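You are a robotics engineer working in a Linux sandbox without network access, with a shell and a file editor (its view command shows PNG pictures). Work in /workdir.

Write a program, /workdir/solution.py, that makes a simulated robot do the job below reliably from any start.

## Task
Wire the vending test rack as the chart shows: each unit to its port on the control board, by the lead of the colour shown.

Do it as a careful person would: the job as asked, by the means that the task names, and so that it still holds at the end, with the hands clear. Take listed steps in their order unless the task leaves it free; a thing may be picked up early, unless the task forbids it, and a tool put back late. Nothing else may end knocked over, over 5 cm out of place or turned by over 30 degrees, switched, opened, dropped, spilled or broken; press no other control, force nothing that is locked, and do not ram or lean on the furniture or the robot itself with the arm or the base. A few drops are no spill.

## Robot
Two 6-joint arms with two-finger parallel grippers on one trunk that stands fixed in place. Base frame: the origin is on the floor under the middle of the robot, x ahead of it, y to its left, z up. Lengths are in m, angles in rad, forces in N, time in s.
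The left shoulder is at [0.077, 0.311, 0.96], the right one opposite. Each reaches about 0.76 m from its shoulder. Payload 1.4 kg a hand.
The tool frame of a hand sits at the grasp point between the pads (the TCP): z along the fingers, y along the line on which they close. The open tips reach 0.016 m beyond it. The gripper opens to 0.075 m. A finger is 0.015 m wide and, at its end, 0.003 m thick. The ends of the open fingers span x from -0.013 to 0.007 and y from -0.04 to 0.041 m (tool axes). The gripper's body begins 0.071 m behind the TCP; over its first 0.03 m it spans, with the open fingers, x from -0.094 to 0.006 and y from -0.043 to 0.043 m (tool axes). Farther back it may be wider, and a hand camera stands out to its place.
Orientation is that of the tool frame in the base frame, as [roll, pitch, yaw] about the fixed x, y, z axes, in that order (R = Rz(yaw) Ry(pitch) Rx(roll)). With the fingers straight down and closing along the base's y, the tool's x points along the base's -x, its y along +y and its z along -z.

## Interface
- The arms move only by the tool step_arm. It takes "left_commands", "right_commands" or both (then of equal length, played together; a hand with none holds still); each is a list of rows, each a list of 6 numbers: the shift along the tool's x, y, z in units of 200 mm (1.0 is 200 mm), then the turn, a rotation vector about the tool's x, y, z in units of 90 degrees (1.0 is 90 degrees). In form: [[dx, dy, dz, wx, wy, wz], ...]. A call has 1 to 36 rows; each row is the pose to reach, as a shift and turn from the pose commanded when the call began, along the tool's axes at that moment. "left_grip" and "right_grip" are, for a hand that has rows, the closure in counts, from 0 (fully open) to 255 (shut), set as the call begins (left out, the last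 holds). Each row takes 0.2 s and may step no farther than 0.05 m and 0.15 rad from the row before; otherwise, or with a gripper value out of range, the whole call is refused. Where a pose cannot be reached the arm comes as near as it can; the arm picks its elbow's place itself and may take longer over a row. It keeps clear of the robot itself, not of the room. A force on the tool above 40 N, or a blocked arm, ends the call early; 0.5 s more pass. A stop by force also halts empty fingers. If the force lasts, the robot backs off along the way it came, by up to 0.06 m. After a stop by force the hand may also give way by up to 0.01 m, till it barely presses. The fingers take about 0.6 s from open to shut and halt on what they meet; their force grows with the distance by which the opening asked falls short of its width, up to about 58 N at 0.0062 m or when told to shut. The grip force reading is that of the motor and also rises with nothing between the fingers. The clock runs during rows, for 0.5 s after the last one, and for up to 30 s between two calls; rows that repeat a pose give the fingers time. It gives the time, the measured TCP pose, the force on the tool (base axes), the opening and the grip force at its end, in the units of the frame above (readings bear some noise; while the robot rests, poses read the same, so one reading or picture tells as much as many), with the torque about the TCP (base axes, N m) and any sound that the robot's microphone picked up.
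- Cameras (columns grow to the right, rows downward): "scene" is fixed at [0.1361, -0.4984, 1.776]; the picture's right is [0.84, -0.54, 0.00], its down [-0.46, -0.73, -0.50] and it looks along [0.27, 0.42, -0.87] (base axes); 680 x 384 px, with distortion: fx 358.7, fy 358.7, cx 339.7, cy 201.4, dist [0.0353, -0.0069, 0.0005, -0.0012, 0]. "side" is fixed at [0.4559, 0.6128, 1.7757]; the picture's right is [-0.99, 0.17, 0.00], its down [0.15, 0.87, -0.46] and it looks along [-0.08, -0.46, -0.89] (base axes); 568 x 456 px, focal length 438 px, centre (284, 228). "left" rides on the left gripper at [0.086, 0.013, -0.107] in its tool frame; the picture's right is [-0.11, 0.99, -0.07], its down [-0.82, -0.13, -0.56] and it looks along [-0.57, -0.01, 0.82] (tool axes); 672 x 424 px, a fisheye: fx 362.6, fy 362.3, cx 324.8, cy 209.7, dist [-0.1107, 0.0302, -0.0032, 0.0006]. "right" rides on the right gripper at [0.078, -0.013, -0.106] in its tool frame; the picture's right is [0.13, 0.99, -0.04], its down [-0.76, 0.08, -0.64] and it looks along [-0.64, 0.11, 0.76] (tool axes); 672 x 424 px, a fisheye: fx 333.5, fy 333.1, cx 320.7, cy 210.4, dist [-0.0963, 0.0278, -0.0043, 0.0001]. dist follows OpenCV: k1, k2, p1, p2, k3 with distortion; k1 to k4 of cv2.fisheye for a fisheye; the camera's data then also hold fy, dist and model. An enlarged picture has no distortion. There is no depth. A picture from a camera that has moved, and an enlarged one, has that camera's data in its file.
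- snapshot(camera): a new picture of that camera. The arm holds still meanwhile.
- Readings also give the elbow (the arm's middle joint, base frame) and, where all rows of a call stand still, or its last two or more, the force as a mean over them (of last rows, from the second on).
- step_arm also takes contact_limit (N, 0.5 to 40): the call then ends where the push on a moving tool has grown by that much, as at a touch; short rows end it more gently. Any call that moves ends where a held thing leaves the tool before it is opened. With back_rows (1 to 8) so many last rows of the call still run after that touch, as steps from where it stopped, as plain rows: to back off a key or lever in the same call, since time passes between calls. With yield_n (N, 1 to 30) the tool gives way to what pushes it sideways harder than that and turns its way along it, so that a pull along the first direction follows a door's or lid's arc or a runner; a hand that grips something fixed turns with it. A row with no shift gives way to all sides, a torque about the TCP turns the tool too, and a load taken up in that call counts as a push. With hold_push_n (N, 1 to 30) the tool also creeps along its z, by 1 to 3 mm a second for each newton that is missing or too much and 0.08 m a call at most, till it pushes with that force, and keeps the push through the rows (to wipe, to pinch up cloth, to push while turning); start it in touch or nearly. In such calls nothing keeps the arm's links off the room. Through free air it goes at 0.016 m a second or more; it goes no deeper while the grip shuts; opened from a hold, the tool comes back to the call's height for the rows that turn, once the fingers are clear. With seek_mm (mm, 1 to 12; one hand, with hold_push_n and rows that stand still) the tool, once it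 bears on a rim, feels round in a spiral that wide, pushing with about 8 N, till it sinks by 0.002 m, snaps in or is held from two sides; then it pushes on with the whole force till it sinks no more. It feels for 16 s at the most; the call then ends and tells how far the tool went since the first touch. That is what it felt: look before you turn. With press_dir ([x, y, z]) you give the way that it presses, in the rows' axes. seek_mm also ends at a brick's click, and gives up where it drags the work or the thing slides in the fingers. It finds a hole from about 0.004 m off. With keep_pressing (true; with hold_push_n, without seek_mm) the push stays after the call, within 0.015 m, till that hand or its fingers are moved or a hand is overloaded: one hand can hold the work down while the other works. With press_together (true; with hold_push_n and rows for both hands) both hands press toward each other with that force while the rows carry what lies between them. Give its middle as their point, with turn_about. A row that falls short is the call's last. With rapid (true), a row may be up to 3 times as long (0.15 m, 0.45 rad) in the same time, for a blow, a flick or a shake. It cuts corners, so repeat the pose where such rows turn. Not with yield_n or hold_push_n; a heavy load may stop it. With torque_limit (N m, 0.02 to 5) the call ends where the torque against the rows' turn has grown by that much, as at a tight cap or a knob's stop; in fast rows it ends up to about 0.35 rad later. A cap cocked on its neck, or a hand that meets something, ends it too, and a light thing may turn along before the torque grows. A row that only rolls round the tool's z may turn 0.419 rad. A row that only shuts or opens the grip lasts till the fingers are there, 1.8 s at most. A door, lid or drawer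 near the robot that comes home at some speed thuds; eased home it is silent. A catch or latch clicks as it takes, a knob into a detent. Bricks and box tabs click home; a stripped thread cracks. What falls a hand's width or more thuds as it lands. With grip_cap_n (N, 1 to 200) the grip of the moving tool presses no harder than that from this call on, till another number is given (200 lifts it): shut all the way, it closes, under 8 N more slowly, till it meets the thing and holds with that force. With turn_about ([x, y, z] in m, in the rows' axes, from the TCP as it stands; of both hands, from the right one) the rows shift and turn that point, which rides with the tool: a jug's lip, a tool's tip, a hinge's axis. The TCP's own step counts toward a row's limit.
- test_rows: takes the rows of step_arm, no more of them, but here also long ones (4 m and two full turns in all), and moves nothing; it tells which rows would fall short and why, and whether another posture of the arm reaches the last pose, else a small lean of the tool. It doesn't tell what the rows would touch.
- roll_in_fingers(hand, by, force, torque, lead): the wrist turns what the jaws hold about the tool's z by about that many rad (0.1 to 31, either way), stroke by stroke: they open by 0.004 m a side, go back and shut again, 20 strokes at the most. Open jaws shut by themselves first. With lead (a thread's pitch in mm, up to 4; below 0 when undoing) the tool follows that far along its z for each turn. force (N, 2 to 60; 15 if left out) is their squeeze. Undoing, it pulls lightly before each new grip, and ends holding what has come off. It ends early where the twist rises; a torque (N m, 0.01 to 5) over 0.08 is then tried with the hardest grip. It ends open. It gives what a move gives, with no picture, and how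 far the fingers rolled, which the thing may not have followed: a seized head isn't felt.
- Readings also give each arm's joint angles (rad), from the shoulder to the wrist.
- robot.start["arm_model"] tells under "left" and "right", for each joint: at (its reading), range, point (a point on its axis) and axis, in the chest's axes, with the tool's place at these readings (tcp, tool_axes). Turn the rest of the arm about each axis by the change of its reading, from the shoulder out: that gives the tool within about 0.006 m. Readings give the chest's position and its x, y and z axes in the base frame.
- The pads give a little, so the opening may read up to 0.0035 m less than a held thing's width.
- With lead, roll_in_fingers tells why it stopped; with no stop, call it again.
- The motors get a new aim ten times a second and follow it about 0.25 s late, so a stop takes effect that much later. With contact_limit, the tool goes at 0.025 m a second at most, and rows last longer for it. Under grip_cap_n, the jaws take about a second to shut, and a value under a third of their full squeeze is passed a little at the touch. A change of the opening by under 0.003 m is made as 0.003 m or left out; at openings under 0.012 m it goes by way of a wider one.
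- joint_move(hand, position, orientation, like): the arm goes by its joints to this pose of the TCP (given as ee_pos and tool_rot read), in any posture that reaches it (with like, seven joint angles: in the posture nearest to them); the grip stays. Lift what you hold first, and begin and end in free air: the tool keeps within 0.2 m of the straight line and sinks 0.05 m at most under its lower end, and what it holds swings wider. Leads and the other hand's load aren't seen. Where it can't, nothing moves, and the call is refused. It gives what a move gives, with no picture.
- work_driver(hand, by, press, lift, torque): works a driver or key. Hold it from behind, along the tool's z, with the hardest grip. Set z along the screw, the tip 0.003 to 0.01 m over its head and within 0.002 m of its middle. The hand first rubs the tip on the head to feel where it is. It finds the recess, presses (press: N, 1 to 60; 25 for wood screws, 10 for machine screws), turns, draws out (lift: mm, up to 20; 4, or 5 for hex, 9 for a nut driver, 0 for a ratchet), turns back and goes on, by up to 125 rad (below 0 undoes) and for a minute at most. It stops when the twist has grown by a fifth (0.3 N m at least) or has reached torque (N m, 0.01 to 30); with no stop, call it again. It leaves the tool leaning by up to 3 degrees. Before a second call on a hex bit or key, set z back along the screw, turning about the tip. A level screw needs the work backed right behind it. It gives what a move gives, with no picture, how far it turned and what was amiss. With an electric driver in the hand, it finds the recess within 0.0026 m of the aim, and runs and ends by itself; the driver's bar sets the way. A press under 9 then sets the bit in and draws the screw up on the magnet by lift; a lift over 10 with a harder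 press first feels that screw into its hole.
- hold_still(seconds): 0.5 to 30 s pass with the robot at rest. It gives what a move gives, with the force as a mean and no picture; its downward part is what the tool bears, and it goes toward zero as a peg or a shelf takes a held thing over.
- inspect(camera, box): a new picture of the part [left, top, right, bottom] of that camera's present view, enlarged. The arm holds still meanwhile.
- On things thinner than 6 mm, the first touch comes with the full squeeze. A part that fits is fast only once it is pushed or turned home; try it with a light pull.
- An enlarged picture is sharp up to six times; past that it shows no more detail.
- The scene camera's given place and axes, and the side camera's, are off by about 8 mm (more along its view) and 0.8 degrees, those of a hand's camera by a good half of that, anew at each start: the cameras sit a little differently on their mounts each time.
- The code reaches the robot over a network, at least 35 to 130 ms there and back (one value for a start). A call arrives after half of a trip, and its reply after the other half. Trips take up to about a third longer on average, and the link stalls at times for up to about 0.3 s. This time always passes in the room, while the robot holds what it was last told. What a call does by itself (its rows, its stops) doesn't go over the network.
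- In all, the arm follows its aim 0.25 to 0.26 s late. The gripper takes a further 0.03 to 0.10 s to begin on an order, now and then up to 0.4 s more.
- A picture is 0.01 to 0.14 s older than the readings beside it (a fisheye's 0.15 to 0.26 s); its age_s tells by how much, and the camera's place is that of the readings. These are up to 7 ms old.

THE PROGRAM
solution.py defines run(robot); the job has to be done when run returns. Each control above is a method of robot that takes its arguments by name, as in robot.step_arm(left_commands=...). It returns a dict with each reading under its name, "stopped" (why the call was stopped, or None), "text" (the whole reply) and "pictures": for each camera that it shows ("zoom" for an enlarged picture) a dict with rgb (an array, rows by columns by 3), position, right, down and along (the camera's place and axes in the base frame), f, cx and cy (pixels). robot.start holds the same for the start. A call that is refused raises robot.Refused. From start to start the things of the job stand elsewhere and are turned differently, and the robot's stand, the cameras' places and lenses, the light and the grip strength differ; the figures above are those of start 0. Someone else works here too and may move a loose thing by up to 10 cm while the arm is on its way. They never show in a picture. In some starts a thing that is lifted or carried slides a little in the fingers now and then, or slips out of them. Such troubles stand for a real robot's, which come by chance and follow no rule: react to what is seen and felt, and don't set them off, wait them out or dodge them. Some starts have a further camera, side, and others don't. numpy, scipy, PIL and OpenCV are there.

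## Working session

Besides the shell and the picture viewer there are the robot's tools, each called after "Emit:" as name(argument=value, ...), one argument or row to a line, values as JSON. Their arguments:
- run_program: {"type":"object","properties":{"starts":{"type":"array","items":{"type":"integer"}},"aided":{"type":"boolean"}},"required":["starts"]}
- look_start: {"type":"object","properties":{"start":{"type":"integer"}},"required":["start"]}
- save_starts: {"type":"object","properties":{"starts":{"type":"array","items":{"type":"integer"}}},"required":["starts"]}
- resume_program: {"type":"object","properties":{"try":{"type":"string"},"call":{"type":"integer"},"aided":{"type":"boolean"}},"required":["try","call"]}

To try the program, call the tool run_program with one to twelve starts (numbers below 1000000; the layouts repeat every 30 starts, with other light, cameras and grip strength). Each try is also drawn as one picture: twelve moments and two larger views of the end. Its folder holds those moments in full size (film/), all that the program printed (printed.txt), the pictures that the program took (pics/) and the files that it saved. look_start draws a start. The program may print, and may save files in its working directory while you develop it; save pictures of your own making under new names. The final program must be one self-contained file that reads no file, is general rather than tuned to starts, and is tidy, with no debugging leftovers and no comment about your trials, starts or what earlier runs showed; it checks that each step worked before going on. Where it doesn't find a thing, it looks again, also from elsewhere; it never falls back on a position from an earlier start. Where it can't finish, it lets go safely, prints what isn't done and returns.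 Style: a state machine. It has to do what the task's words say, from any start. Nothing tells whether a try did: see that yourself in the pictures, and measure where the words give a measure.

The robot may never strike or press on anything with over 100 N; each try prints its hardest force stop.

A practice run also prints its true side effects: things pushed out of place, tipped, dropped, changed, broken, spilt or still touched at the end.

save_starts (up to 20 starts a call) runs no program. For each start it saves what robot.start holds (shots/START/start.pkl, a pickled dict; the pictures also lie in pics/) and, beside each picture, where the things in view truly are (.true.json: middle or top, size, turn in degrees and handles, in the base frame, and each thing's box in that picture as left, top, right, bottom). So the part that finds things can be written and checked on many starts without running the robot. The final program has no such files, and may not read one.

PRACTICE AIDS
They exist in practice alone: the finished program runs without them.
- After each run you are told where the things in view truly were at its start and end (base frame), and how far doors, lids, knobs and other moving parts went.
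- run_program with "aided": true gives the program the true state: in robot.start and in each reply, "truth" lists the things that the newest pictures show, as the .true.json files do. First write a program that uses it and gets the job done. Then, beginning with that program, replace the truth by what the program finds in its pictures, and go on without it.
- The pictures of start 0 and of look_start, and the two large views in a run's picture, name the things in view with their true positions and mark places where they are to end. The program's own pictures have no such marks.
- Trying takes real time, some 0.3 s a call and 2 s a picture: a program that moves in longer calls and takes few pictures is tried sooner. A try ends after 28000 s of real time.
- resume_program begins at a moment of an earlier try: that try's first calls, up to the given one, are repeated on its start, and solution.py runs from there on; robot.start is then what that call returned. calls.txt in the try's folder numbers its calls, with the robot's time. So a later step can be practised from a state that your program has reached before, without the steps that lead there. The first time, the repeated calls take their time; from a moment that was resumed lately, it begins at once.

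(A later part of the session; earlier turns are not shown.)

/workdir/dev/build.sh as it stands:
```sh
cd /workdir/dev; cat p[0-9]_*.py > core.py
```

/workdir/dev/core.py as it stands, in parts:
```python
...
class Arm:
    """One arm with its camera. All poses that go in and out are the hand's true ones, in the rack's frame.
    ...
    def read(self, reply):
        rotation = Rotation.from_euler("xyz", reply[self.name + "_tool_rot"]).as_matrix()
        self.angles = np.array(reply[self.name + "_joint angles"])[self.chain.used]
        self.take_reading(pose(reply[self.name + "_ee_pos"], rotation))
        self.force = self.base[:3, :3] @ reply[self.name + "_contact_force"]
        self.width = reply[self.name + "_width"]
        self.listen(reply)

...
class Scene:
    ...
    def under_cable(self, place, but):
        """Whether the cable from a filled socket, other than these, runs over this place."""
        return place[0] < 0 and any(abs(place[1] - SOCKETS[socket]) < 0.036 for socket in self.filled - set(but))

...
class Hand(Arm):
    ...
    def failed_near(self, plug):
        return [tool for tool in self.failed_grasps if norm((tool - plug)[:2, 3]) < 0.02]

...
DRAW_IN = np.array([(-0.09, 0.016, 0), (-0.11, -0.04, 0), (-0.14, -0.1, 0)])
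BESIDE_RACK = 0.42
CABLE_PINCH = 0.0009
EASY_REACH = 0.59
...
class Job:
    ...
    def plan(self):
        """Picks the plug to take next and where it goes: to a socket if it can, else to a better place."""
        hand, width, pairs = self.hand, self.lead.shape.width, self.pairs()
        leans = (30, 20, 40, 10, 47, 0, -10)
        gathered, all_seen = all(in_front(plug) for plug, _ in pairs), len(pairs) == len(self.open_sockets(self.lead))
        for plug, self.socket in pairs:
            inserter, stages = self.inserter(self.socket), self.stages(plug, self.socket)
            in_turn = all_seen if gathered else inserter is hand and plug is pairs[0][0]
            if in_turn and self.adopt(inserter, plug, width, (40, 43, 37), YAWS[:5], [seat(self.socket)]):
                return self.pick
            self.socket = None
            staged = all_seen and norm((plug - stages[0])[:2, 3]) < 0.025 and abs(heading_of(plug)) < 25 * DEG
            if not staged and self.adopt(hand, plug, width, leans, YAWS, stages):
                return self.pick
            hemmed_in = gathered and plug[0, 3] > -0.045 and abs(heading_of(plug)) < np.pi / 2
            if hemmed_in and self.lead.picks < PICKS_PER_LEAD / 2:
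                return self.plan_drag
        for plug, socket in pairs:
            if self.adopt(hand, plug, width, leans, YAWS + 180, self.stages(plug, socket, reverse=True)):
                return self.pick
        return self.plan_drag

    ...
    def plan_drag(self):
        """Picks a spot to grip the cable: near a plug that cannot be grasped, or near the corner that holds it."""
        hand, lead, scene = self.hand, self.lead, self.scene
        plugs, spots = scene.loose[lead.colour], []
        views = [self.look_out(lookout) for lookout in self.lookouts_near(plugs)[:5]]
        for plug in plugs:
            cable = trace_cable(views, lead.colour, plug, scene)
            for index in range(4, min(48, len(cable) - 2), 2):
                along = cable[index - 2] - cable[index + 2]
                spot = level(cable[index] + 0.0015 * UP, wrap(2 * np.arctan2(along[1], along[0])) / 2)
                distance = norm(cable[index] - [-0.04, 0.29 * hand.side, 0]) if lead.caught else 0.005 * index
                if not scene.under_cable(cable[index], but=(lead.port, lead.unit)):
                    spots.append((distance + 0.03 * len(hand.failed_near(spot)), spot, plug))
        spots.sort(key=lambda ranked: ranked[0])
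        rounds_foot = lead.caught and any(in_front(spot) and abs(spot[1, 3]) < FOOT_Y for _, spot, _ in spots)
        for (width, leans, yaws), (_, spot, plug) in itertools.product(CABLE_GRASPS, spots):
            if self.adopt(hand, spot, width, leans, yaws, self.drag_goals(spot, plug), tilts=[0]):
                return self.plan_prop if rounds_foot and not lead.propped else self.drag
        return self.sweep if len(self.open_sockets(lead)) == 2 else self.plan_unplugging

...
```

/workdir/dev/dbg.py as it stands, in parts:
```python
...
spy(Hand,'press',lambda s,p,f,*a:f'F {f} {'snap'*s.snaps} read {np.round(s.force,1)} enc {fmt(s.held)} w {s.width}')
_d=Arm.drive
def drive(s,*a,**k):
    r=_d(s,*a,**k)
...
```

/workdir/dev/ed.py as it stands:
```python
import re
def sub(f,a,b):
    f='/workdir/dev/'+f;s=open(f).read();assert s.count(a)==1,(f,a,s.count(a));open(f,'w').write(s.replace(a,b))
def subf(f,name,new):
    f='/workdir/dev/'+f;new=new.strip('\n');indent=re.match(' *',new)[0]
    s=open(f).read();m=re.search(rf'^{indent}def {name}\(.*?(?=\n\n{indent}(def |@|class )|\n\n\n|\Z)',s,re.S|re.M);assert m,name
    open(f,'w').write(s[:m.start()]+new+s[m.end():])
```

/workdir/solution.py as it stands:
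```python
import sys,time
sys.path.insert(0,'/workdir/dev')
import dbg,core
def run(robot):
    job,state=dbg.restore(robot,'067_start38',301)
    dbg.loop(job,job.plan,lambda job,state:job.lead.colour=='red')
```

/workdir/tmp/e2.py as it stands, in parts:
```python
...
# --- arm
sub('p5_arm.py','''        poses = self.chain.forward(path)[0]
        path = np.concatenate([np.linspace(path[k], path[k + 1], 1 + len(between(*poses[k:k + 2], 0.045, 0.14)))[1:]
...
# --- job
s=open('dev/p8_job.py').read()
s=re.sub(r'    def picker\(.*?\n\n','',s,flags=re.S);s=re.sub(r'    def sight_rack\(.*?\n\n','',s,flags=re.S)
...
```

```bash
cd /workdir && python3 tmp/sum.py 068 | sed -E 's/-{6,}/~/g' | cut -c1-300; head -30 runs/068_start38/out.txt | cut -c1-180; cat dev/p1_geom.py | sed -n 1,60p
```

```text
068_start38 [591] t=724 rt=541 CHOOSE_LEAD white DISPLAY --Ds
    yellow@321: l-PcL lPcaeuR(B,16) lPcaeuR(CO,14)
    white@412: l~Ds l-PHFcL lPcaeuR(C,16) lPcaeuR(DI,14)
    END ['A', 'B', 'BILLS', 'C', 'COINS', 'DISPLAY', 'E', 'KEYPAD'] 8
[301] t=0 rt=0 PLAN yellow None ([-71.5 313.9  10. ] rpy[  0. -13.   1.], [-20.6 263.8   7. ] rpy[ 0.  0. 44.])
      plan_grasp None 
      plan_grasp None 
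[301] t=0 rt=0 PLAN_DRAG yellow None 
      plan_grasp (twist  rpy[0. 0. 0.] hold [-5.5  0.  13.7] rpy[180.  20. 180.] open 0.034 plug [-118.   308.7    3.5] rpy[ 0.   0.  20.2], [-145.1  288.7   12. ] rpy[ 0.   0.  19
[311] t=376 rt=12 DRAG yellow None ([-71.5 313.9  10. ] rpy[  0. -13.   1.], [-20.6 263.8   7. ] rpy[ 0.  0. 44.])
      settle True [-2.3 -0.6 -1. ]
      pull True [-152.  288.   38.]
[318] t=386 rt=24 SET_ASIDE yellow None 
      pull True [-150.  287.   27.]
[321] t=390 rt=28 CHOOSE_LEAD yellow None ([-101.2  295.4   10. ] rpy[  0.  -1. -10.], [-19.6 263.8   7. ] rpy[ 0.  0. 43.])
[321] t=390 rt=28 LOCATE yellow None 
      sight_rack True W [540.6  23.6 728.3] rpy[ 0.  -0.  -1.1]
[325] t=395 rt=33 PLAN yellow None ([-101.2  295.4   10. ] rpy[  0.  -1. -10.], [-19.6 263.8   7. ] rpy[ 0.  0. 43.])
      plan_grasp None 
      plan_grasp (twist  -1. ] rpy[ 13.   0. -24.] hold [-11.7   0.    9.6] rpy[180.  47. 180.] open 0.040 plug [-17.5 264.4   6. ] rpy[ 4.5  3.2 41.4], [-70.  67.   7.] rpy[0. 0. 
[325] t=395 rt=33 PICK yellow None 
      confirm ([-23.7 264.1   7.2] rpy[ 0.5  0.5 42.7], 0.93) 
      settle True [ 1.3 -0.4  1. ]
      confirm ([-22.4 264.1   7.6] rpy[ 0.5  0.  43.5], 0.86) 
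      settle True [ 0.8 -0.5  4.8]
[334] t=407 rt=45 CARRY yellow None 
      measure_hold True w 0.0171 [-4.3  0.3 10.1] rpy[ 179.7   47.9 -179.9]
[337] t=412 rt=59 LAY_DOWN yellow None 
[340] t=417 rt=63 CHOOSE_LEAD yellow None ([-116.8  274.1    9. ] rpy[ 0. -7.  9.], [-68.2  64.9   7. ] rpy[  0.   0. -17.])
[340] t=417 rt=63 LOCATE yellow None 
      sight_rack True W [541.6  25.3 728.3] rpy[ 0.  -0.  -0.9]
[344] t=421 rt=68 PLAN yellow None ([-116.8  274.1    9. ] rpy[ 0. -7.  9.], [-68.2  64.9   7. ] rpy[  0.   0. -17.])
      plan_grasp (twist  rpy[0. 0. 0.] hold [-10.3   0.   11. ] rpy[180.  40. 180.] open 0.040 plug [-68.5  64.3   6.9] rpy[  0.6   2.3 -17.4], [-13.  67.  45.] rpy[0. 0. 0.]) 
[344] t=421 rt=68 PICK yellow B 
"""Wires the vending test rack as its chart shows.

The hand cameras read the chart, locate the rack by its socket plates and fit a model to each plug, on the
table and in the fingers. A state machine then takes plug after plug to its socket and checks that it is home.
Poses are 4x4 matrices in the rack's frame: its origin is on the table under the middle of the front face, x goes
into the rack, y to the left and z up. Lengths are in m, angles in rad.
"""
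import contextlib
import itertools

import cv2
import numpy as np
from scipy import ndimage
from scipy.optimize import least_squares, linear_sum_assignment
from scipy.spatial.transform import Rotation

DEG = np.pi / 180
AHEAD, LEFT, UP = np.eye(3)


# ---------------------------------------------------------------------------------------------- geometry

def pose(position=(0, 0, 0), rotation=None):
    T = np.eye(4)
    T[:3, 3] = position
    if rotation is not None:
        T[:3, :3] = rotation
    return T


def rot(vector):
    return Rotation.from_rotvec(vector).as_matrix()


def rotvec(matrix):
    return Rotation.from_matrix(matrix).as_rotvec()


def inv(T):
    return pose(-T[:3, :3].T @ T[:3, 3], T[:3, :3].T)


def apply(T, points):
    return np.asarray(points) @ T[:3, :3].T + T[:3, 3]


def shifted(T, shift):
    return pose(T[:3, 3] + shift, T[:3, :3])


def nudged(T, step):
    """T shifted by step[:3] and turned by step[3:6], in its own axes."""
    return T @ pose(step[:3], rot(step[3:6]))


def difference(A, B):
    """The shift and the turn, in fixed axes, that lead from pose A to pose B."""
    return B[:3, 3] - A[:3, 3], rotvec(B[:3, :3] @ A[:3, :3].T)
```

```bash
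cd /workdir/dev && python3 - <<'E'
from ed import *
sub('p8_job.py','''                if not scene.under_cable(cable[index], but=(lead.port, lead.unit)):
                    spots.append((distance + 0.03 * len(hand.failed_near(spot)), spot, plug))
''','''                drawbacks = 0.03 * len(hand.failed_near(spot)) + 0.1 * (plug[0, 3] < CLEAR_OF_RACK)
                if not scene.under_cable(cable[index], but=(lead.port, lead.unit)):
                    spots.append((distance + drawbacks, spot, plug))
''')
sub('p8_job.py','hemmed_in = gathered and plug[0, 3] > -0.045 and','hemmed_in = gathered and plug[0, 3] > CLEAR_OF_RACK and')
sub('p8_job.py','BESIDE_RACK = 0.42\n','BESIDE_RACK, CLEAR_OF_RACK = 0.42, -0.045\n')
E
sh build.sh; awk 'length>120' core.py; python3 -c "import core"; sed -n 95,180p p1_geom.py; sed -n 60,150p p2_rack.py; cat p3_chart.py
```

```text
def tool_axes(heading, lean, side=0.0):
    """Fingers down with the camera behind them, leant forward, tipped sideways and turned to a heading."""
    return rot(UP * heading) @ rot([side, 0, 0]) @ rot([0, -lean, 0]) @ np.diag([-1.0, 1.0, -1.0])


class View:
    """An undistorted picture and the pose of its camera (x right, y down, z along the view)."""

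    def __init__(self, picture, camera):
        self.rgb = np.asarray(picture["rgb"], np.float32)
        self.f = float(picture["f"])
        self.centre = np.array([picture["cx"], picture["cy"]], float)
        self.camera = camera
        self.tints = {}

    def tint(self, colour, blur=0.0):
        if colour not in self.tints:
            self.tints[colour] = tint(cv2.GaussianBlur(self.rgb, (0, 0), 0.6), colour)
        return cv2.GaussianBlur(self.tints[colour], (0, 0), blur) if blur > 0.6 else self.tints[colour]

    def scale(self, point):
        """Pixels to the metre at this point."""
        return self.f / max((point - self.camera[:3, 3]) @ self.camera[:3, 2], 0.02)

    def project(self, points, frame=None):
        local = apply(inv(self.camera) if frame is None else inv(self.camera) @ frame, points)
        return local[..., :2] / np.maximum(local[..., 2:], 1e-4) * self.f + self.centre

    def rays(self, pixels):
        plane = (np.asarray(pixels) - self.centre) / self.f
        return np.concatenate([plane, np.ones_like(plane[..., :1])], -1) @ self.camera[:3, :3].T

    def at_height(self, pixels, height):
        rays = self.rays(pixels)
        return self.camera[:3, 3] + rays * ((height - self.camera[2, 3]) / np.minimum(rays[..., 2:], -1e-3))

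    def holds(self, pixels, margin=2):
        size = np.array(self.rgb.shape[1::-1])
        return ((pixels >= margin) & (pixels <= size - 1 - margin)).all(-1)


def sample(image, pixels):
    """Bilinear samples of an image at pixels of any leading shape."""
    flat = np.clip(pixels, -9, 9000).reshape(-1, 2).astype(np.float32)
    padded = np.concatenate([flat, np.zeros((-len(flat) % 512 or 512, 2), np.float32)]).reshape(-1, 512, 2)
    values = cv2.remap(image, padded, None, cv2.INTER_LINEAR, borderMode=cv2.BORDER_REPLICATE)
    return values.reshape((-1,) + image.shape[2:])[:len(flat)].reshape(pixels.shape[:-1] + image.shape[2:])


def find_steps(image, pixels, normals, reach, blur=1.0):
    """Where the image falls (a coloured one: changes) most along each normal: offsets and step heights."""
    pad = 3 * blur + 1
    offsets = np.arange(-reach - pad, reach + pad + 0.01, 0.5)
    profiles = sample(image, pixels[:, None] + offsets[:, None] * normals[:, None])
    fall = -ndimage.gaussian_filter1d(profiles, 2 * blur, axis=1, order=1, mode="nearest") * 5 * np.hypot(blur, 1)
    if image.ndim == 3:
        fall = norm(fall)
    nearness = np.where(np.abs(offsets) <= reach, 1 - 0.3 * (offsets / reach) ** 2, 0)
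    peak = np.clip(np.argmax(fall * nearness, 1), 1, len(offsets) - 2)
    before, at, after = (fall[np.arange(len(pixels)), peak + k] for k in (-1, 0, 1))
    curve = np.minimum(before - 2 * at + after, -1e-9)
    is_peak = (at >= before) & (at >= after)
    return offsets[peak] + np.clip(0.25 * (before - after) / curve, -0.5, 0.5), at * is_peak


def robust_fit(residuals, priors, size, scale, rounds=6):
    """Gauss-Newton for a small step: residuals (in pixels) beyond scale fade out, priors always count."""
    step = np.zeros(size)
    base, held = residuals(step), priors(step)
    probes = np.eye(size) * 1e-5
    J = np.stack([residuals(probe) - base for probe in probes], 1) / 1e-5
    P = np.stack([priors(probe) - held for probe in probes], 1) / 1e-5
    for k in range(rounds):
        width = scale * max(1, 3 - k)
        weights = 1 / (1 + ((base + J @ step) / width) ** 2) ** 2 / scale ** 2
        step = -np.linalg.solve(J.T @ (J * weights[:, None]) + P.T @ P, J.T @ (weights * base) + P.T @ held)
    return step, base + J @ step


        def priors(step):
            shift, turn = difference(guess, nudged(face, step))
            return np.r_[shift / 0.03, turn / tilt_spread, (swell + step[6]) / 0.3]

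        step, errors = robust_fit(residuals, priors, 7, max(0.4, span / 6))
        face, swell = nudged(face, step), swell + step[6]
        matched = use.copy()
        matched[use] = np.abs(errors) < 0.7
    return face, matched


def refine_rack(view, rack, tilt_spread):
    return fit_rims(view, PLATE_POINTS, PLATE_OUTWARD, rack, 0.004, tilt_spread)


def track_rack(view):
    """The rack's pose in a picture that shows it within a few centimetres of where it is expected, or None."""
    pale = np.log(cv2.GaussianBlur(paleness(view), (0, 0), 1.5) + 8)
    shifts = np.mgrid[-32:33:8, -90:91:3, -15:16:3].reshape(3, -1).T * 1e-3
    inner, outer = (view.project((PLATE_POINTS + side * PLATE_OUTWARD)[2::4] + shifts[:, None])
                    for side in (-0.003, 0.003))
    contrast = (np.clip(sample(pale, inner) - sample(pale, outer), -0.5, 0.5) * view.holds(outer)).sum(1)
    near = np.abs(shifts[:, 1]) < 0.02
    guesses = np.unique([np.zeros(3), shifts[np.argmax(contrast * near)], shifts[np.argmax(contrast)]], axis=0)
    fits = []
    for guess in guesses:
        rack, matched = refine_rack(view, pose(guess), 1 * DEG + norm(guess))
        moved = apply(rack, view.camera[:3, 3]) - view.camera[:3, 3]
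        per_plate = matched.reshape(len(SOCKETS), -1).sum(1)
        evidence = per_plate[per_plate >= 9].sum()
        fits.append((0.85 * evidence - 20 if abs(moved[1]) > 0.02 else evidence - 400 * norm(moved), rack))
    evidence, rack = max(fits, key=lambda fit: fit[0])
    return rack if evidence >= 32 else None


def pale_quadrangles(view):
    """The corners of every pale quadrangle with a hole in its middle."""
    pale = cv2.GaussianBlur(paleness(view), (0, 0), 0.7)
    found = []
    for threshold in sorted(range(45, 225, 15), key=lambda level: abs(level - 125)):
        contours, tree = cv2.findContours((pale > threshold).astype(np.uint8), cv2.RETR_CCOMP, cv2.CHAIN_APPROX_NONE)
        for index, hole in enumerate(contours):
            if tree[0, index, 3] < 0:
                continue
            rim = contours[tree[0, index, 3]]
            area = cv2.contourArea(rim)
            if not (150 < area < 20000 and 0.015 < cv2.contourArea(hole) / area < 0.3):
                continue
            centre = hole[:, 0].mean(0)
            corners = cv2.approxPolyDP(rim, 0.12 * np.sqrt(area), True)[:, 0].astype(float)
            if (len(corners) == 4 and norm(corners.mean(0) - centre) < 0.1 * np.sqrt(area)
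                    and all(norm(centre - other.mean(0)) > 5 for other in found)):
                found.append(corners)
    return found


def find_rack(view):
    """The rack's pose from any picture that shows four or more of its plates, or None."""
    plates = sorted(pale_quadrangles(view), key=lambda corners: -unit(view.rays(corners.mean(0))[:2])[1])
    signs = np.array([[1, 1], [1, -1], [-1, -1], [-1, 1]])
    model = np.array([[[0, y + dy, SOCKET_HEIGHT + dz] for dy, dz in signs * PLATE] for y in SOCKETS.values()])
    K = np.array([[view.f, 0, view.centre[0]], [0, view.f, view.centre[1]], [0, 0, 1]])
    guesses = {}
    for first in range(len(plates) - 1):
        ordered = []
        for corners in plates:
            middle = corners.mean(0)
            upward = view.project(view.camera[:3, 3] + view.rays(middle) + 0.01 * UP) - middle
            axes = unit(np.array([plates[first].mean(0) - plates[first + 1].mean(0), upward]))
            ordered.append(corners[np.argmax((corners - middle) @ np.linalg.pinv(axes) @ signs.T, 0)])
        ordered = np.array(ordered)
        for socket in range(len(model) - 1):
            seen, known = np.array([first, first + 1]), np.array([socket, socket + 1])
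            for tolerance in (0.6, 0.4, 0.25, 0.15):
                _, turn, shift = cv2.solvePnP(model[known].reshape(-1, 3), ordered[seen].reshape(-1, 2), K, None,
                                              flags=cv2.SOLVEPNP_SQPNP)
                rack = view.camera @ pose(shift.ravel(), rot(turn.ravel()))
                misses = norm(ordered[:, None] - view.project(model, rack)).mean(2)
                seen, known = np.nonzero(misses < tolerance * norm(ordered[:, :1] - ordered[:, 3:]))
                if len(seen) < 3:
                    break
            if len(seen) >= 4 and rack[2, 2] > np.cos(25 * DEG):
                guesses[tuple(seen), tuple(known)] = rack
    fits = [refine_rack(view, guess, 10 * DEG) for guess in guesses.values()]
    rack, matched = max(fits, key=lambda fit: fit[1].sum(), default=(None, np.zeros(1)))
    return rack if matched.sum() >= 150 else None


# ---------------------------------------------------------------------------------------------- chart and table

UNITS = ("COINS", "KEYPAD", "BILLS", "DISPLAY", "MOTOR")
PORTS = ("A", "B", "C", "D", "E")
INKS = {"yellow": (1.0, 0.9, 0.3), "blue": (0.3, 0.48, 0.92), "green": (0.3, 0.68, 0.42), "white": (1.0, 1.0, 1.0),
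        "red": (0.86, 0.3, 0.24)}
CHART_FACE = pose([-0.085, 0, 0], rot([0, 30 * DEG, 0]))
CHART_SHEET = np.array([[[0, -0.21, 0], [0.006, 0.21, 0.307]]])
CHART_ROWS = 0.229 - 0.038 * np.arange(5)
UNIT_BOXES = [((0.1348, z), (0.0583, 0.016)) for z in CHART_ROWS]
PORT_BOXES = [((-0.1578, z), (0.0248, 0.016)) for z in CHART_ROWS]
BARS = [((-0.028, z - 0.009), (0.08, 0.003)) for z in CHART_ROWS]
BOX_POINTS, BOX_OUTWARD = rims(UNIT_BOXES + PORT_BOXES)


def find_chart(view):
    """The pose of the chart's face, found by its dark boxes, or None."""
    pale = np.log(cv2.GaussianBlur(paleness(view), (0, 0), 2.0) + 8)
    places = np.mgrid[0.15:0.37:0.008, -0.2:0.25:0.008, 0:1].reshape(3, -1).T
    guesses = []
    for heading in np.arange(-24, 25, 3) * DEG:
        face = level([0, 0, 0], heading) @ CHART_FACE
        inner, outer = (view.project(apply(face, BOX_POINTS + side * BOX_OUTWARD)[1::3] + places[:, None])
                        for side in (-0.003, 0.003))
        scores = (np.clip(sample(pale, outer) - sample(pale, inner), -0.5, 0.5) * view.holds(outer)).sum(1)
        guesses.append((scores.max(), shifted(face, places[np.argmax(scores)])))
    fits = [fit_rims(view, BOX_POINTS, -BOX_OUTWARD, guess, 0.006, 3 * DEG)
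            for _, guess in sorted(guesses, key=lambda guess: -guess[0])[:4]]
    face, matched = max(fits, key=lambda fit: fit[1].sum())
    return face if matched.mean() > 0.6 else None


def cut_out(view, face, rectangle, inset=0.0):
    """An upright picture of a rectangle on a flat face."""
    (y, z), (half_y, half_z) = rectangle[0], np.subtract(rectangle[1], inset)
    zs, ys = np.mgrid[z + half_z:z - half_z:-0.0005, y + half_y:y - half_y:-0.0005]
    return sample(view.rgb, view.project(np.stack([0 * ys, ys, zs], -1), face))


def lettering(ink, letters):
    """Light lettering, cropped and scaled to a pattern that can be compared."""
    left, top, width, height = cv2.boundingRect((ink >= np.percentile(ink, [20, 99]).mean()).astype(np.uint8))
    pattern = cv2.resize(ink[top:top + height, left:left + width], (16 * letters, 20), interpolation=cv2.INTER_AREA)
    pattern = cv2.GaussianBlur(pattern, (0, 0), 1.2)
    return unit((pattern - pattern.mean()).ravel())


def typeset(word):
    glyphs = []
    for letter in word:
        glyph = np.zeros((90, 90), np.uint8)
        cv2.putText(glyph, letter, (8, 76), cv2.FONT_HERSHEY_SIMPLEX, 2.6, 255, 11)
        glyphs += [glyph[:, glyph.any(0)], np.zeros((90, 8), np.uint8)]
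    return np.hstack(glyphs).astype(np.float32)


def assign(likeness, names, least):
    """A different name for each row, or None if one of them is too unlike its row."""
    rows, columns = linear_sum_assignment(-np.array(likeness))
    return [names[column] for column in columns] if np.array(likeness)[rows, columns].min() > least else None


def read_words(view, face, boxes, words):
    inks = [cut_out(view, face, box, 0.0015).mean(-1) for box in boxes]
    return assign([[lettering(ink, len(word)) @ lettering(typeset(word), len(word)) for word in words]
                   for ink in inks], words, 0.38)


def read_chart(view, face):
    """The chart's rows as (unit, colour, port), or None if they cannot all be read."""
    bars = np.array([np.median(cut_out(view, face, bar), (0, 1)) for bar in BARS])
    paper = np.percentile(cut_out(view, face, ((-0.028, 0.153), (0.08, 0.09))), 80, (0, 1))
    columns = (read_words(view, face, UNIT_BOXES, UNITS),
               assign(-norm(bars[:, None] / paper - list(INKS.values())), list(INKS), -0.35),
               read_words(view, face, PORT_BOXES, PORTS))
    if None in columns or any((a in ROUND_SOCKETS) != (b in ROUND_SOCKETS) for a, _, b in zip(*columns)):
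        return None
    return list(zip(*columns))


def find_table(views):
    """The middle and the radius of the round table, whose top is warmer in colour than the floor."""
    grid = np.moveaxis(np.mgrid[-0.6:1.3:0.005, -1:1:0.005, 0:1][..., 0], 0, -1)
    slope = np.zeros(grid.shape[:2] + (2,), np.float32)
    for view in views:
        pixels = view.project(grid)
        warmth = cv2.GaussianBlur(sample(view.tint("table"), pixels), (0, 0), 1.5)
        slope += np.stack(np.gradient(warmth), -1) * ndimage.minimum_filter(view.holds(pixels), 7)[..., None]
    turns = np.linspace(0, 2 * np.pi, 90, endpoint=False)
    spokes = np.stack([np.cos(turns), np.sin(turns)], 1)
    best = np.array([0.35, 0.0, 0.6])
    for span, step in (([0.2, 0.24, 0.12], 0.015), ([0.015] * 3, 0.003)):
        circles = best + np.array(list(itertools.product(*[np.arange(-reach, reach + 1e-6, step) for reach in span])))
        edge = (circles[:, None, :2] + circles[:, None, 2:] * spokes - grid[0, 0, :2]) / 0.005
        best = circles[np.argmin((sample(slope, edge[..., ::-1]) * spokes).sum((1, 2)))]
    return best[:2], best[2]
```

```bash
cd /workdir/dev && sed -n 50,250p p4_plug.py; python3 -m pyflakes core.py 2>&1 | head; python3 - <<'E'
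import ast,re,collections
src=open('/workdir/dev/core.py').read()
t=ast.parse(src)
words=collections.Counter(re.findall(r'[A-Za-z_]\w*',src))
for n in ast.walk(t):
    if isinstance(n,(ast.FunctionDef,ast.ClassDef)) and words[n.name]<2: print('unused def',n.name)
for n in t.body:
    if isinstance(n,ast.Assign):
        for x in ast.walk(n.targets[0]):
            if isinstance(x,ast.Name) and words[x.id]<2: print('unused const',x.id)
for f in ast.walk(t):
    if isinstance(f,ast.FunctionDef):
        st={x.id for x in ast.walk(f) if isinstance(x,ast.Name) and isinstance(x.ctx,ast.Store)}|{a.arg for a in f.args.args}
        ld={x.id for x in ast.walk(f) if isinstance(x,ast.Name) and isinstance(x.ctx,ast.Load)}
        if st-ld-{'_','self'}: print(f.name,st-ld-{'_','self'})
st={x.attr for x in ast.walk(t) if isinstance(x,ast.Attribute) and isinstance(x.ctx,ast.Store)}
ld={x.attr for x in ast.walk(t) if isinstance(x,ast.Attribute) and isinstance(x.ctx,ast.Load)}
print('attrs never read',st-ld)
E
```

```text
def beyond(pixels, rim, normals):
    """How far pixels lie outside an outline (below zero: inside)."""
    return (pixels @ normals.T - (rim * normals).sum(1)).max(-1)


def tint(rgb, colour):
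    """A measure that rises by about one from the table to a lead of this colour."""
    r, g, b = np.moveaxis(np.log(rgb + 12), -1, 0)
    if colour == "yellow":
        return 3.5 * np.clip(g - b - np.maximum(1.5 * (r - g), 2 * (g - r) - 0.15), -0.05, 0.5) + 0.3 * r
    if colour == "blue":
        return 3 * np.clip(np.minimum(g - r + 0.5 * (b - g), 2 * (b - g)), -0.1, 0.5)
    if colour == "green":
        return 2.5 * np.clip(g - np.maximum(r, 2 * b - g), -0.1, 0.6)
    if colour == "red":
        return 2.5 * (r - g)
    if colour == "table":
        return np.clip(r - (g + b) / 2, 0.05, 0.3)
    if colour == "white":
        return 2.5 * np.minimum(np.minimum(r, g), b)
    return -1.5 * np.maximum(np.maximum(r, g), b)


def plug_outline(view, shape, plug):
    """The visible outline of body and boot: model points, pixels, normals, and which belong to the boot."""
    body, boot = outline(view, shape.body, plug, 64), outline(view, shape.boot, plug, 28)
    points, pixels, normals = outline(view, CABLE_ROOT, plug, 20)
    from_behind = apply(inv(plug), view.camera[:3, 3])[0] < -BODY_HALF
    scale = view.scale(plug[:3, 3])
    noseward = unit(body[1].mean(0) - boot[1].mean(0))
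    visible = np.r_[(beyond(body[1], *boot[1:]) > 0.0003 * scale) | ~from_behind,
                    ((beyond(boot[1], *body[1:]) > 0.0003 * scale) | from_behind)
                    & ((boot[2] @ noseward > -0.75) | ~from_behind),
                    (normals @ noseward > 0.3) & from_behind]
    on_boot = np.arange(len(visible)) >= len(body[0])
    root = points, pixels, -normals
    return [np.concatenate(parts)[visible] for parts in zip(body, boot, root)] + [on_boot[visible]]


def match_plug(view, colour, shape, guesses, reach, boot_share=0.35):
    """Slides each guess over the picture, up to reach either way. Gives the best score (0 to 1) and its pose."""
    scale = view.scale(guesses[0][:3, 3])
    images = view.tint(colour, 0.0005 * scale), view.tint("black", 0.0005 * scale)
    steps = np.arange(-reach, reach + 1e-6, 0.0015)
    shifts = np.stack(np.meshgrid(steps, steps), -1).reshape(-1, 1, 2) * scale
    best = (-np.inf, guesses[0])
    for guess in guesses:
        _, pixels, normals, on_boot = plug_outline(view, shape, guess)
        score = 0
        for image, part, weight in zip(images, (~on_boot, on_boot), (1 - boot_share, boot_share)):
            inner, outer = (sample(image, (pixels + side * scale * normals)[part][::2] + shifts)
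                            for side in (-0.0016, 0.0016))
            score = score + weight * np.clip(inner - outer, -0.3, 1).sum(1) / max(inner.shape[1], 7)
        if score.max() > best[0]:
            ray = view.rays(view.project(guess[:3, 3]) + shifts[np.argmax(score), 0])
            best = (score.max(), pose(view.camera[:3, 3] + ray * view.f / scale, guess[:3, :3]))
    return best


def fit_plug(view, colour, shape, plug, expected, spread, spans=(0.002, 0.0015, 0.001, 0.0006, 0.0005)):
    """Fits the outline to the picture's edges, starting from plug and held to the expected pose within spread
    (in its own axes). Gives the pose and the share of the outline that lies on edges."""
    scale = view.scale(plug[:3, 3])
    for span in spans:
        points, pixels, normals, on_boot = plug_outline(view, shape, plug)
        reach, blur = max(1.5, span * scale), max(0.7, 0.00015 * scale)
        offsets, heights = np.where(on_boot, find_steps(view.tint("black"), pixels, normals, reach, blur),
                                    find_steps(view.tint(colour), pixels, normals, reach, blur))
        if span < 0.001:
            offsets, heights = find_steps(view.rgb / 60, pixels, normals, reach, blur)
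        found = pixels + offsets[:, None] * normals
        use = view.holds(pixels) & (heights > 0.12)

        def residuals(step):
            return ((view.project(points[use], nudged(plug, step)) - found[use]) * normals[use]).sum(1)

        def priors(step):
            return np.r_[difference(np.eye(4), inv(expected) @ nudged(plug, step))] / spread

        step, errors = robust_fit(residuals, priors, 6, reach / 2.5)
        plug = nudged(plug, step)
    return plug, (1 - ramp(np.abs(errors) / max(0.8, 0.0002 * scale), 0.5, 1.5)).sum() / len(points)


def held_plug(view, colour, shape, expected):
    """A plug in the fingers, seen from behind: first its rear, then its pitch about the rear by the far edges."""
    starts = [match_plug(view, colour, shape, [expected], 0.009, boot_share)[1] for boot_share in (0.35, 0.8)]
    plug, _ = max((fit_plug(view, colour, shape, start, expected, np.r_[0.01, 0.004, 0.01, 0.03, 0.04, 0.02])
                   for start in starts), key=lambda fit: fit[1])
    fits = []
    for pitch in np.arange(-18, 19, 2) * DEG:
        start = plug @ pose(-BODY_HALF * AHEAD, rot(LEFT * pitch)) @ pose(BODY_HALF * AHEAD)
        fit, support = fit_plug(view, colour, shape, start, start, np.r_[0.01, 0.002, 0.004, 0.03, 0.03, 0.01],
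                                (0.0007, 0.0005, 0.0003))
        fits.append((support - 0.35 * abs(pitch), fit))
    return max(fits, key=lambda fit: fit[0])[::-1]


def filling(view, colour, shape, plug):
    """The share of the body's outline that is filled with this colour."""
    _, rim, _ = outline(view, shape.body, plug, 20)
    inside, around = (rim.mean(0) + (rim - rim.mean(0)) * np.reshape(sizes, (-1, 1, 1))
                      for sizes in ([0.2, 0.45, 0.7], [1.5, 1.8]))
    r, g, b = np.moveaxis(np.log(sample(view.rgb, inside) + 12), -1, 0)
    if colour in HUES:
        right_hue = np.abs(wrap(np.arctan2(g - b, g - r) - HUES[colour])) < 28 * DEG
    else:
        right_hue = np.hypot(g - b, g - r) < 0.27
    image = view.tint(colour)
    filled = right_hue & (sample(image, inside) > np.percentile(sample(image, around), 35) + 0.2)
    beside_boot = beyond(inside, *outline(view, shape.boot, plug, 12)[1:]) > 0
    return np.average(filled, weights=beside_boot + 0.2)


def ridge(view, colour, places, across):
    """How far a cable of this colour stands out at these places from what lies to both sides of it."""
    left, middle, right = (sample(view.tint(colour), view.project(places + side * across))
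                           for side in (0.005, 0, -0.005))
    return (middle - np.maximum(left, right)) * view.holds(view.project(places))


def tail(view, colour, plug):
    """How clearly (0 to 1) a cable leaves the rear of a level plug, straight or bent."""
    lengths, bends = np.meshgrid(np.arange(0.004, 0.019, 0.002), np.arange(-80, 81, 10))
    places = apply(plug, np.stack([-0.0235 - lengths, bends * lengths ** 2 / 2, -5 * lengths ** 2], -1))
    return ramp(ridge(view, colour, places, plug[:3, 1]), 0.05, 0.4).mean(1).max()


def lying_plug(view, colour, shape, guesses, reach):
    """The plug that lies near one of these level poses (flat, nose down or on edge), and how sure that is (0 to 1)."""
    score, guess = match_plug(view, colour, shape, guesses, reach)
    if score < 0.3 or filling(view, colour, shape, guess) < 0.55:
        return guess, 0.0
    reverse = guess @ pose(rotation=rot(UP * np.pi))
    if tail(view, colour, reverse) > 0.25 + 2 * tail(view, colour, guess):
        guess = match_plug(view, colour, shape, [reverse], 0.009)[1]
    fits = []
    for tilt, rise, rarity in ATTITUDES[:3 - shape.is_round]:
        starts = [guess @ pose(rotation=rot(UP * turn * DEG) @ rot(tilt)) for turn in range(-16, 17, 8)]
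        plug = match_plug(view, colour, shape, starts, 0.0045)[1]
        plug[:3, 3] = view.at_height(view.project(plug[:3, 3]), PLUG_HEIGHT + rise)
        plug, support = fit_plug(view, colour, shape, plug, plug, np.r_[0.005, 0.005, 0.005, 0.15, 0.1, 0.3])
        score = min(match_plug(view, colour, shape, [plug], 0)[0], 2 * filling(view, colour, shape, plug) - 0.9)
        fits.append((support - rarity, plug, min(score, support + 0.15)))
    return max(fits, key=lambda fit: fit[0])[1:]


def find_plugs(view, colour, shape, scene):
    """The plugs of one colour that lie on the table, the surest first, each with how sure it is."""
    grid = np.moveaxis(np.mgrid[-0.35:0.5:0.002, -0.8:0.8:0.002, 0.009:1:1][..., 0], 0, -1)
    pixels = view.project(grid)
    plan = sample(view.tint(colour, 1.0), pixels)
    blobs = cv2.GaussianBlur(cv2.morphologyEx(plan, cv2.MORPH_TOPHAT, np.ones((23, 23))), (0, 0), 2.5)
    peaks = (blobs == cv2.dilate(blobs, np.ones((9, 9)))) & (blobs > 0.35) & view.holds(pixels, 8)
    places = grid[peaks][np.argsort(-blobs[peaks])]
    found = [lying_plug(view, colour, shape, [level(place, turn * DEG) for turn in range(0, 360, 20)], 0.006)
             for place in places[scene.on_bare_table(places) & ~scene.hidden(view, places)][:14] - 0.002 * UP]
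    return distinct([(plug, sureness) for plug, sureness in found if sureness > LIKELY])


def distinct(found):
    kept = []
    for plug, sureness in sorted(found, key=lambda item: -item[1]):
        if all(norm(plug[:3, 3] - other[:3, 3]) > 0.018 for other, _ in kept):
            kept.append((plug, sureness))
    return kept


def trace_cable(views, colour, plug, scene):
    """Points along the cable that leaves a lying plug, 5 mm apart, as far as these views show it. They may cross
    the table's rim, but not follow it."""
    paths = apply(plug, [[[-0.027, 0, 0]]]) * [1, 1, 0] + CABLE_RADIUS * UP
    headings, scores = np.array([heading_of(plug) + np.pi]), np.zeros(1)
    turns = np.arange(-30, 31, 6) * DEG
    best, best_score = paths[0], 0.0
    for _ in range(50):
        tried = (headings[:, None] + turns).ravel()
        ahead = np.stack([np.cos(tried), np.sin(tried), 0 * tried], 1)
        places = np.repeat(paths[:, -1], len(turns), 0) + 0.005 * ahead
        shown = np.max([np.clip(ridge(view, colour, places, np.cross(UP, ahead)), 0, 4) * ~scene.hidden(view, places)
                        for view in views], 0)
        inside, before = scene.inside_edge(places), scene.inside_edge(places - 0.005 * ahead)
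        shown *= (inside > -0.04) & ((np.abs(inside) > 0.012) | (np.abs(inside - before) > 0.002))
        totals = (scores[:, None] - 1.5 * turns ** 2).ravel() + np.tanh(1.2 * shown) + 0.05 * shown - 0.35
        order = np.argsort(-totals)
        order = order[np.sort(np.unique(np.c_[places / 0.001, tried / 0.1][order].round(), True, axis=0)[1])[:40]]
        paths = np.concatenate([paths[order // len(turns)], places[order, None]], 1)
        headings, scores = tried[order], totals[order]
        if scores[0] > best_score:
            best, best_score = paths[0], scores[0]
        elif scores[0] < best_score - 2.5:
            break
    return best


python3.13: No module named pyflakes
unused def run
attrs never read {'force'}
```

```bash
cd /workdir/dev && python3 - <<'E'
from ed import *
sub('p5_arm.py','''        self.force = self.base[:3, :3] @ reply[self.name + "_contact_force"]
''','')
s=open('dbg.py').read()
s=s.replace("_d=Arm.drive\n","_r=Arm.read\ndef read(s,reply):\n    _r(s,reply);s.force=s.base[:3,:3]@reply[s.name+'_contact_force']\nArm.read=read\n_d=Arm.drive\n")
open('dbg.py','w').write(s)
E
sh build.sh; awk 'length>120' core.py; python3 -c "import dbg"; grep -n "\.force\b" core.py; cp core.py ../solution.py; cp core.py core_069.py
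```

```text
(no output)
```

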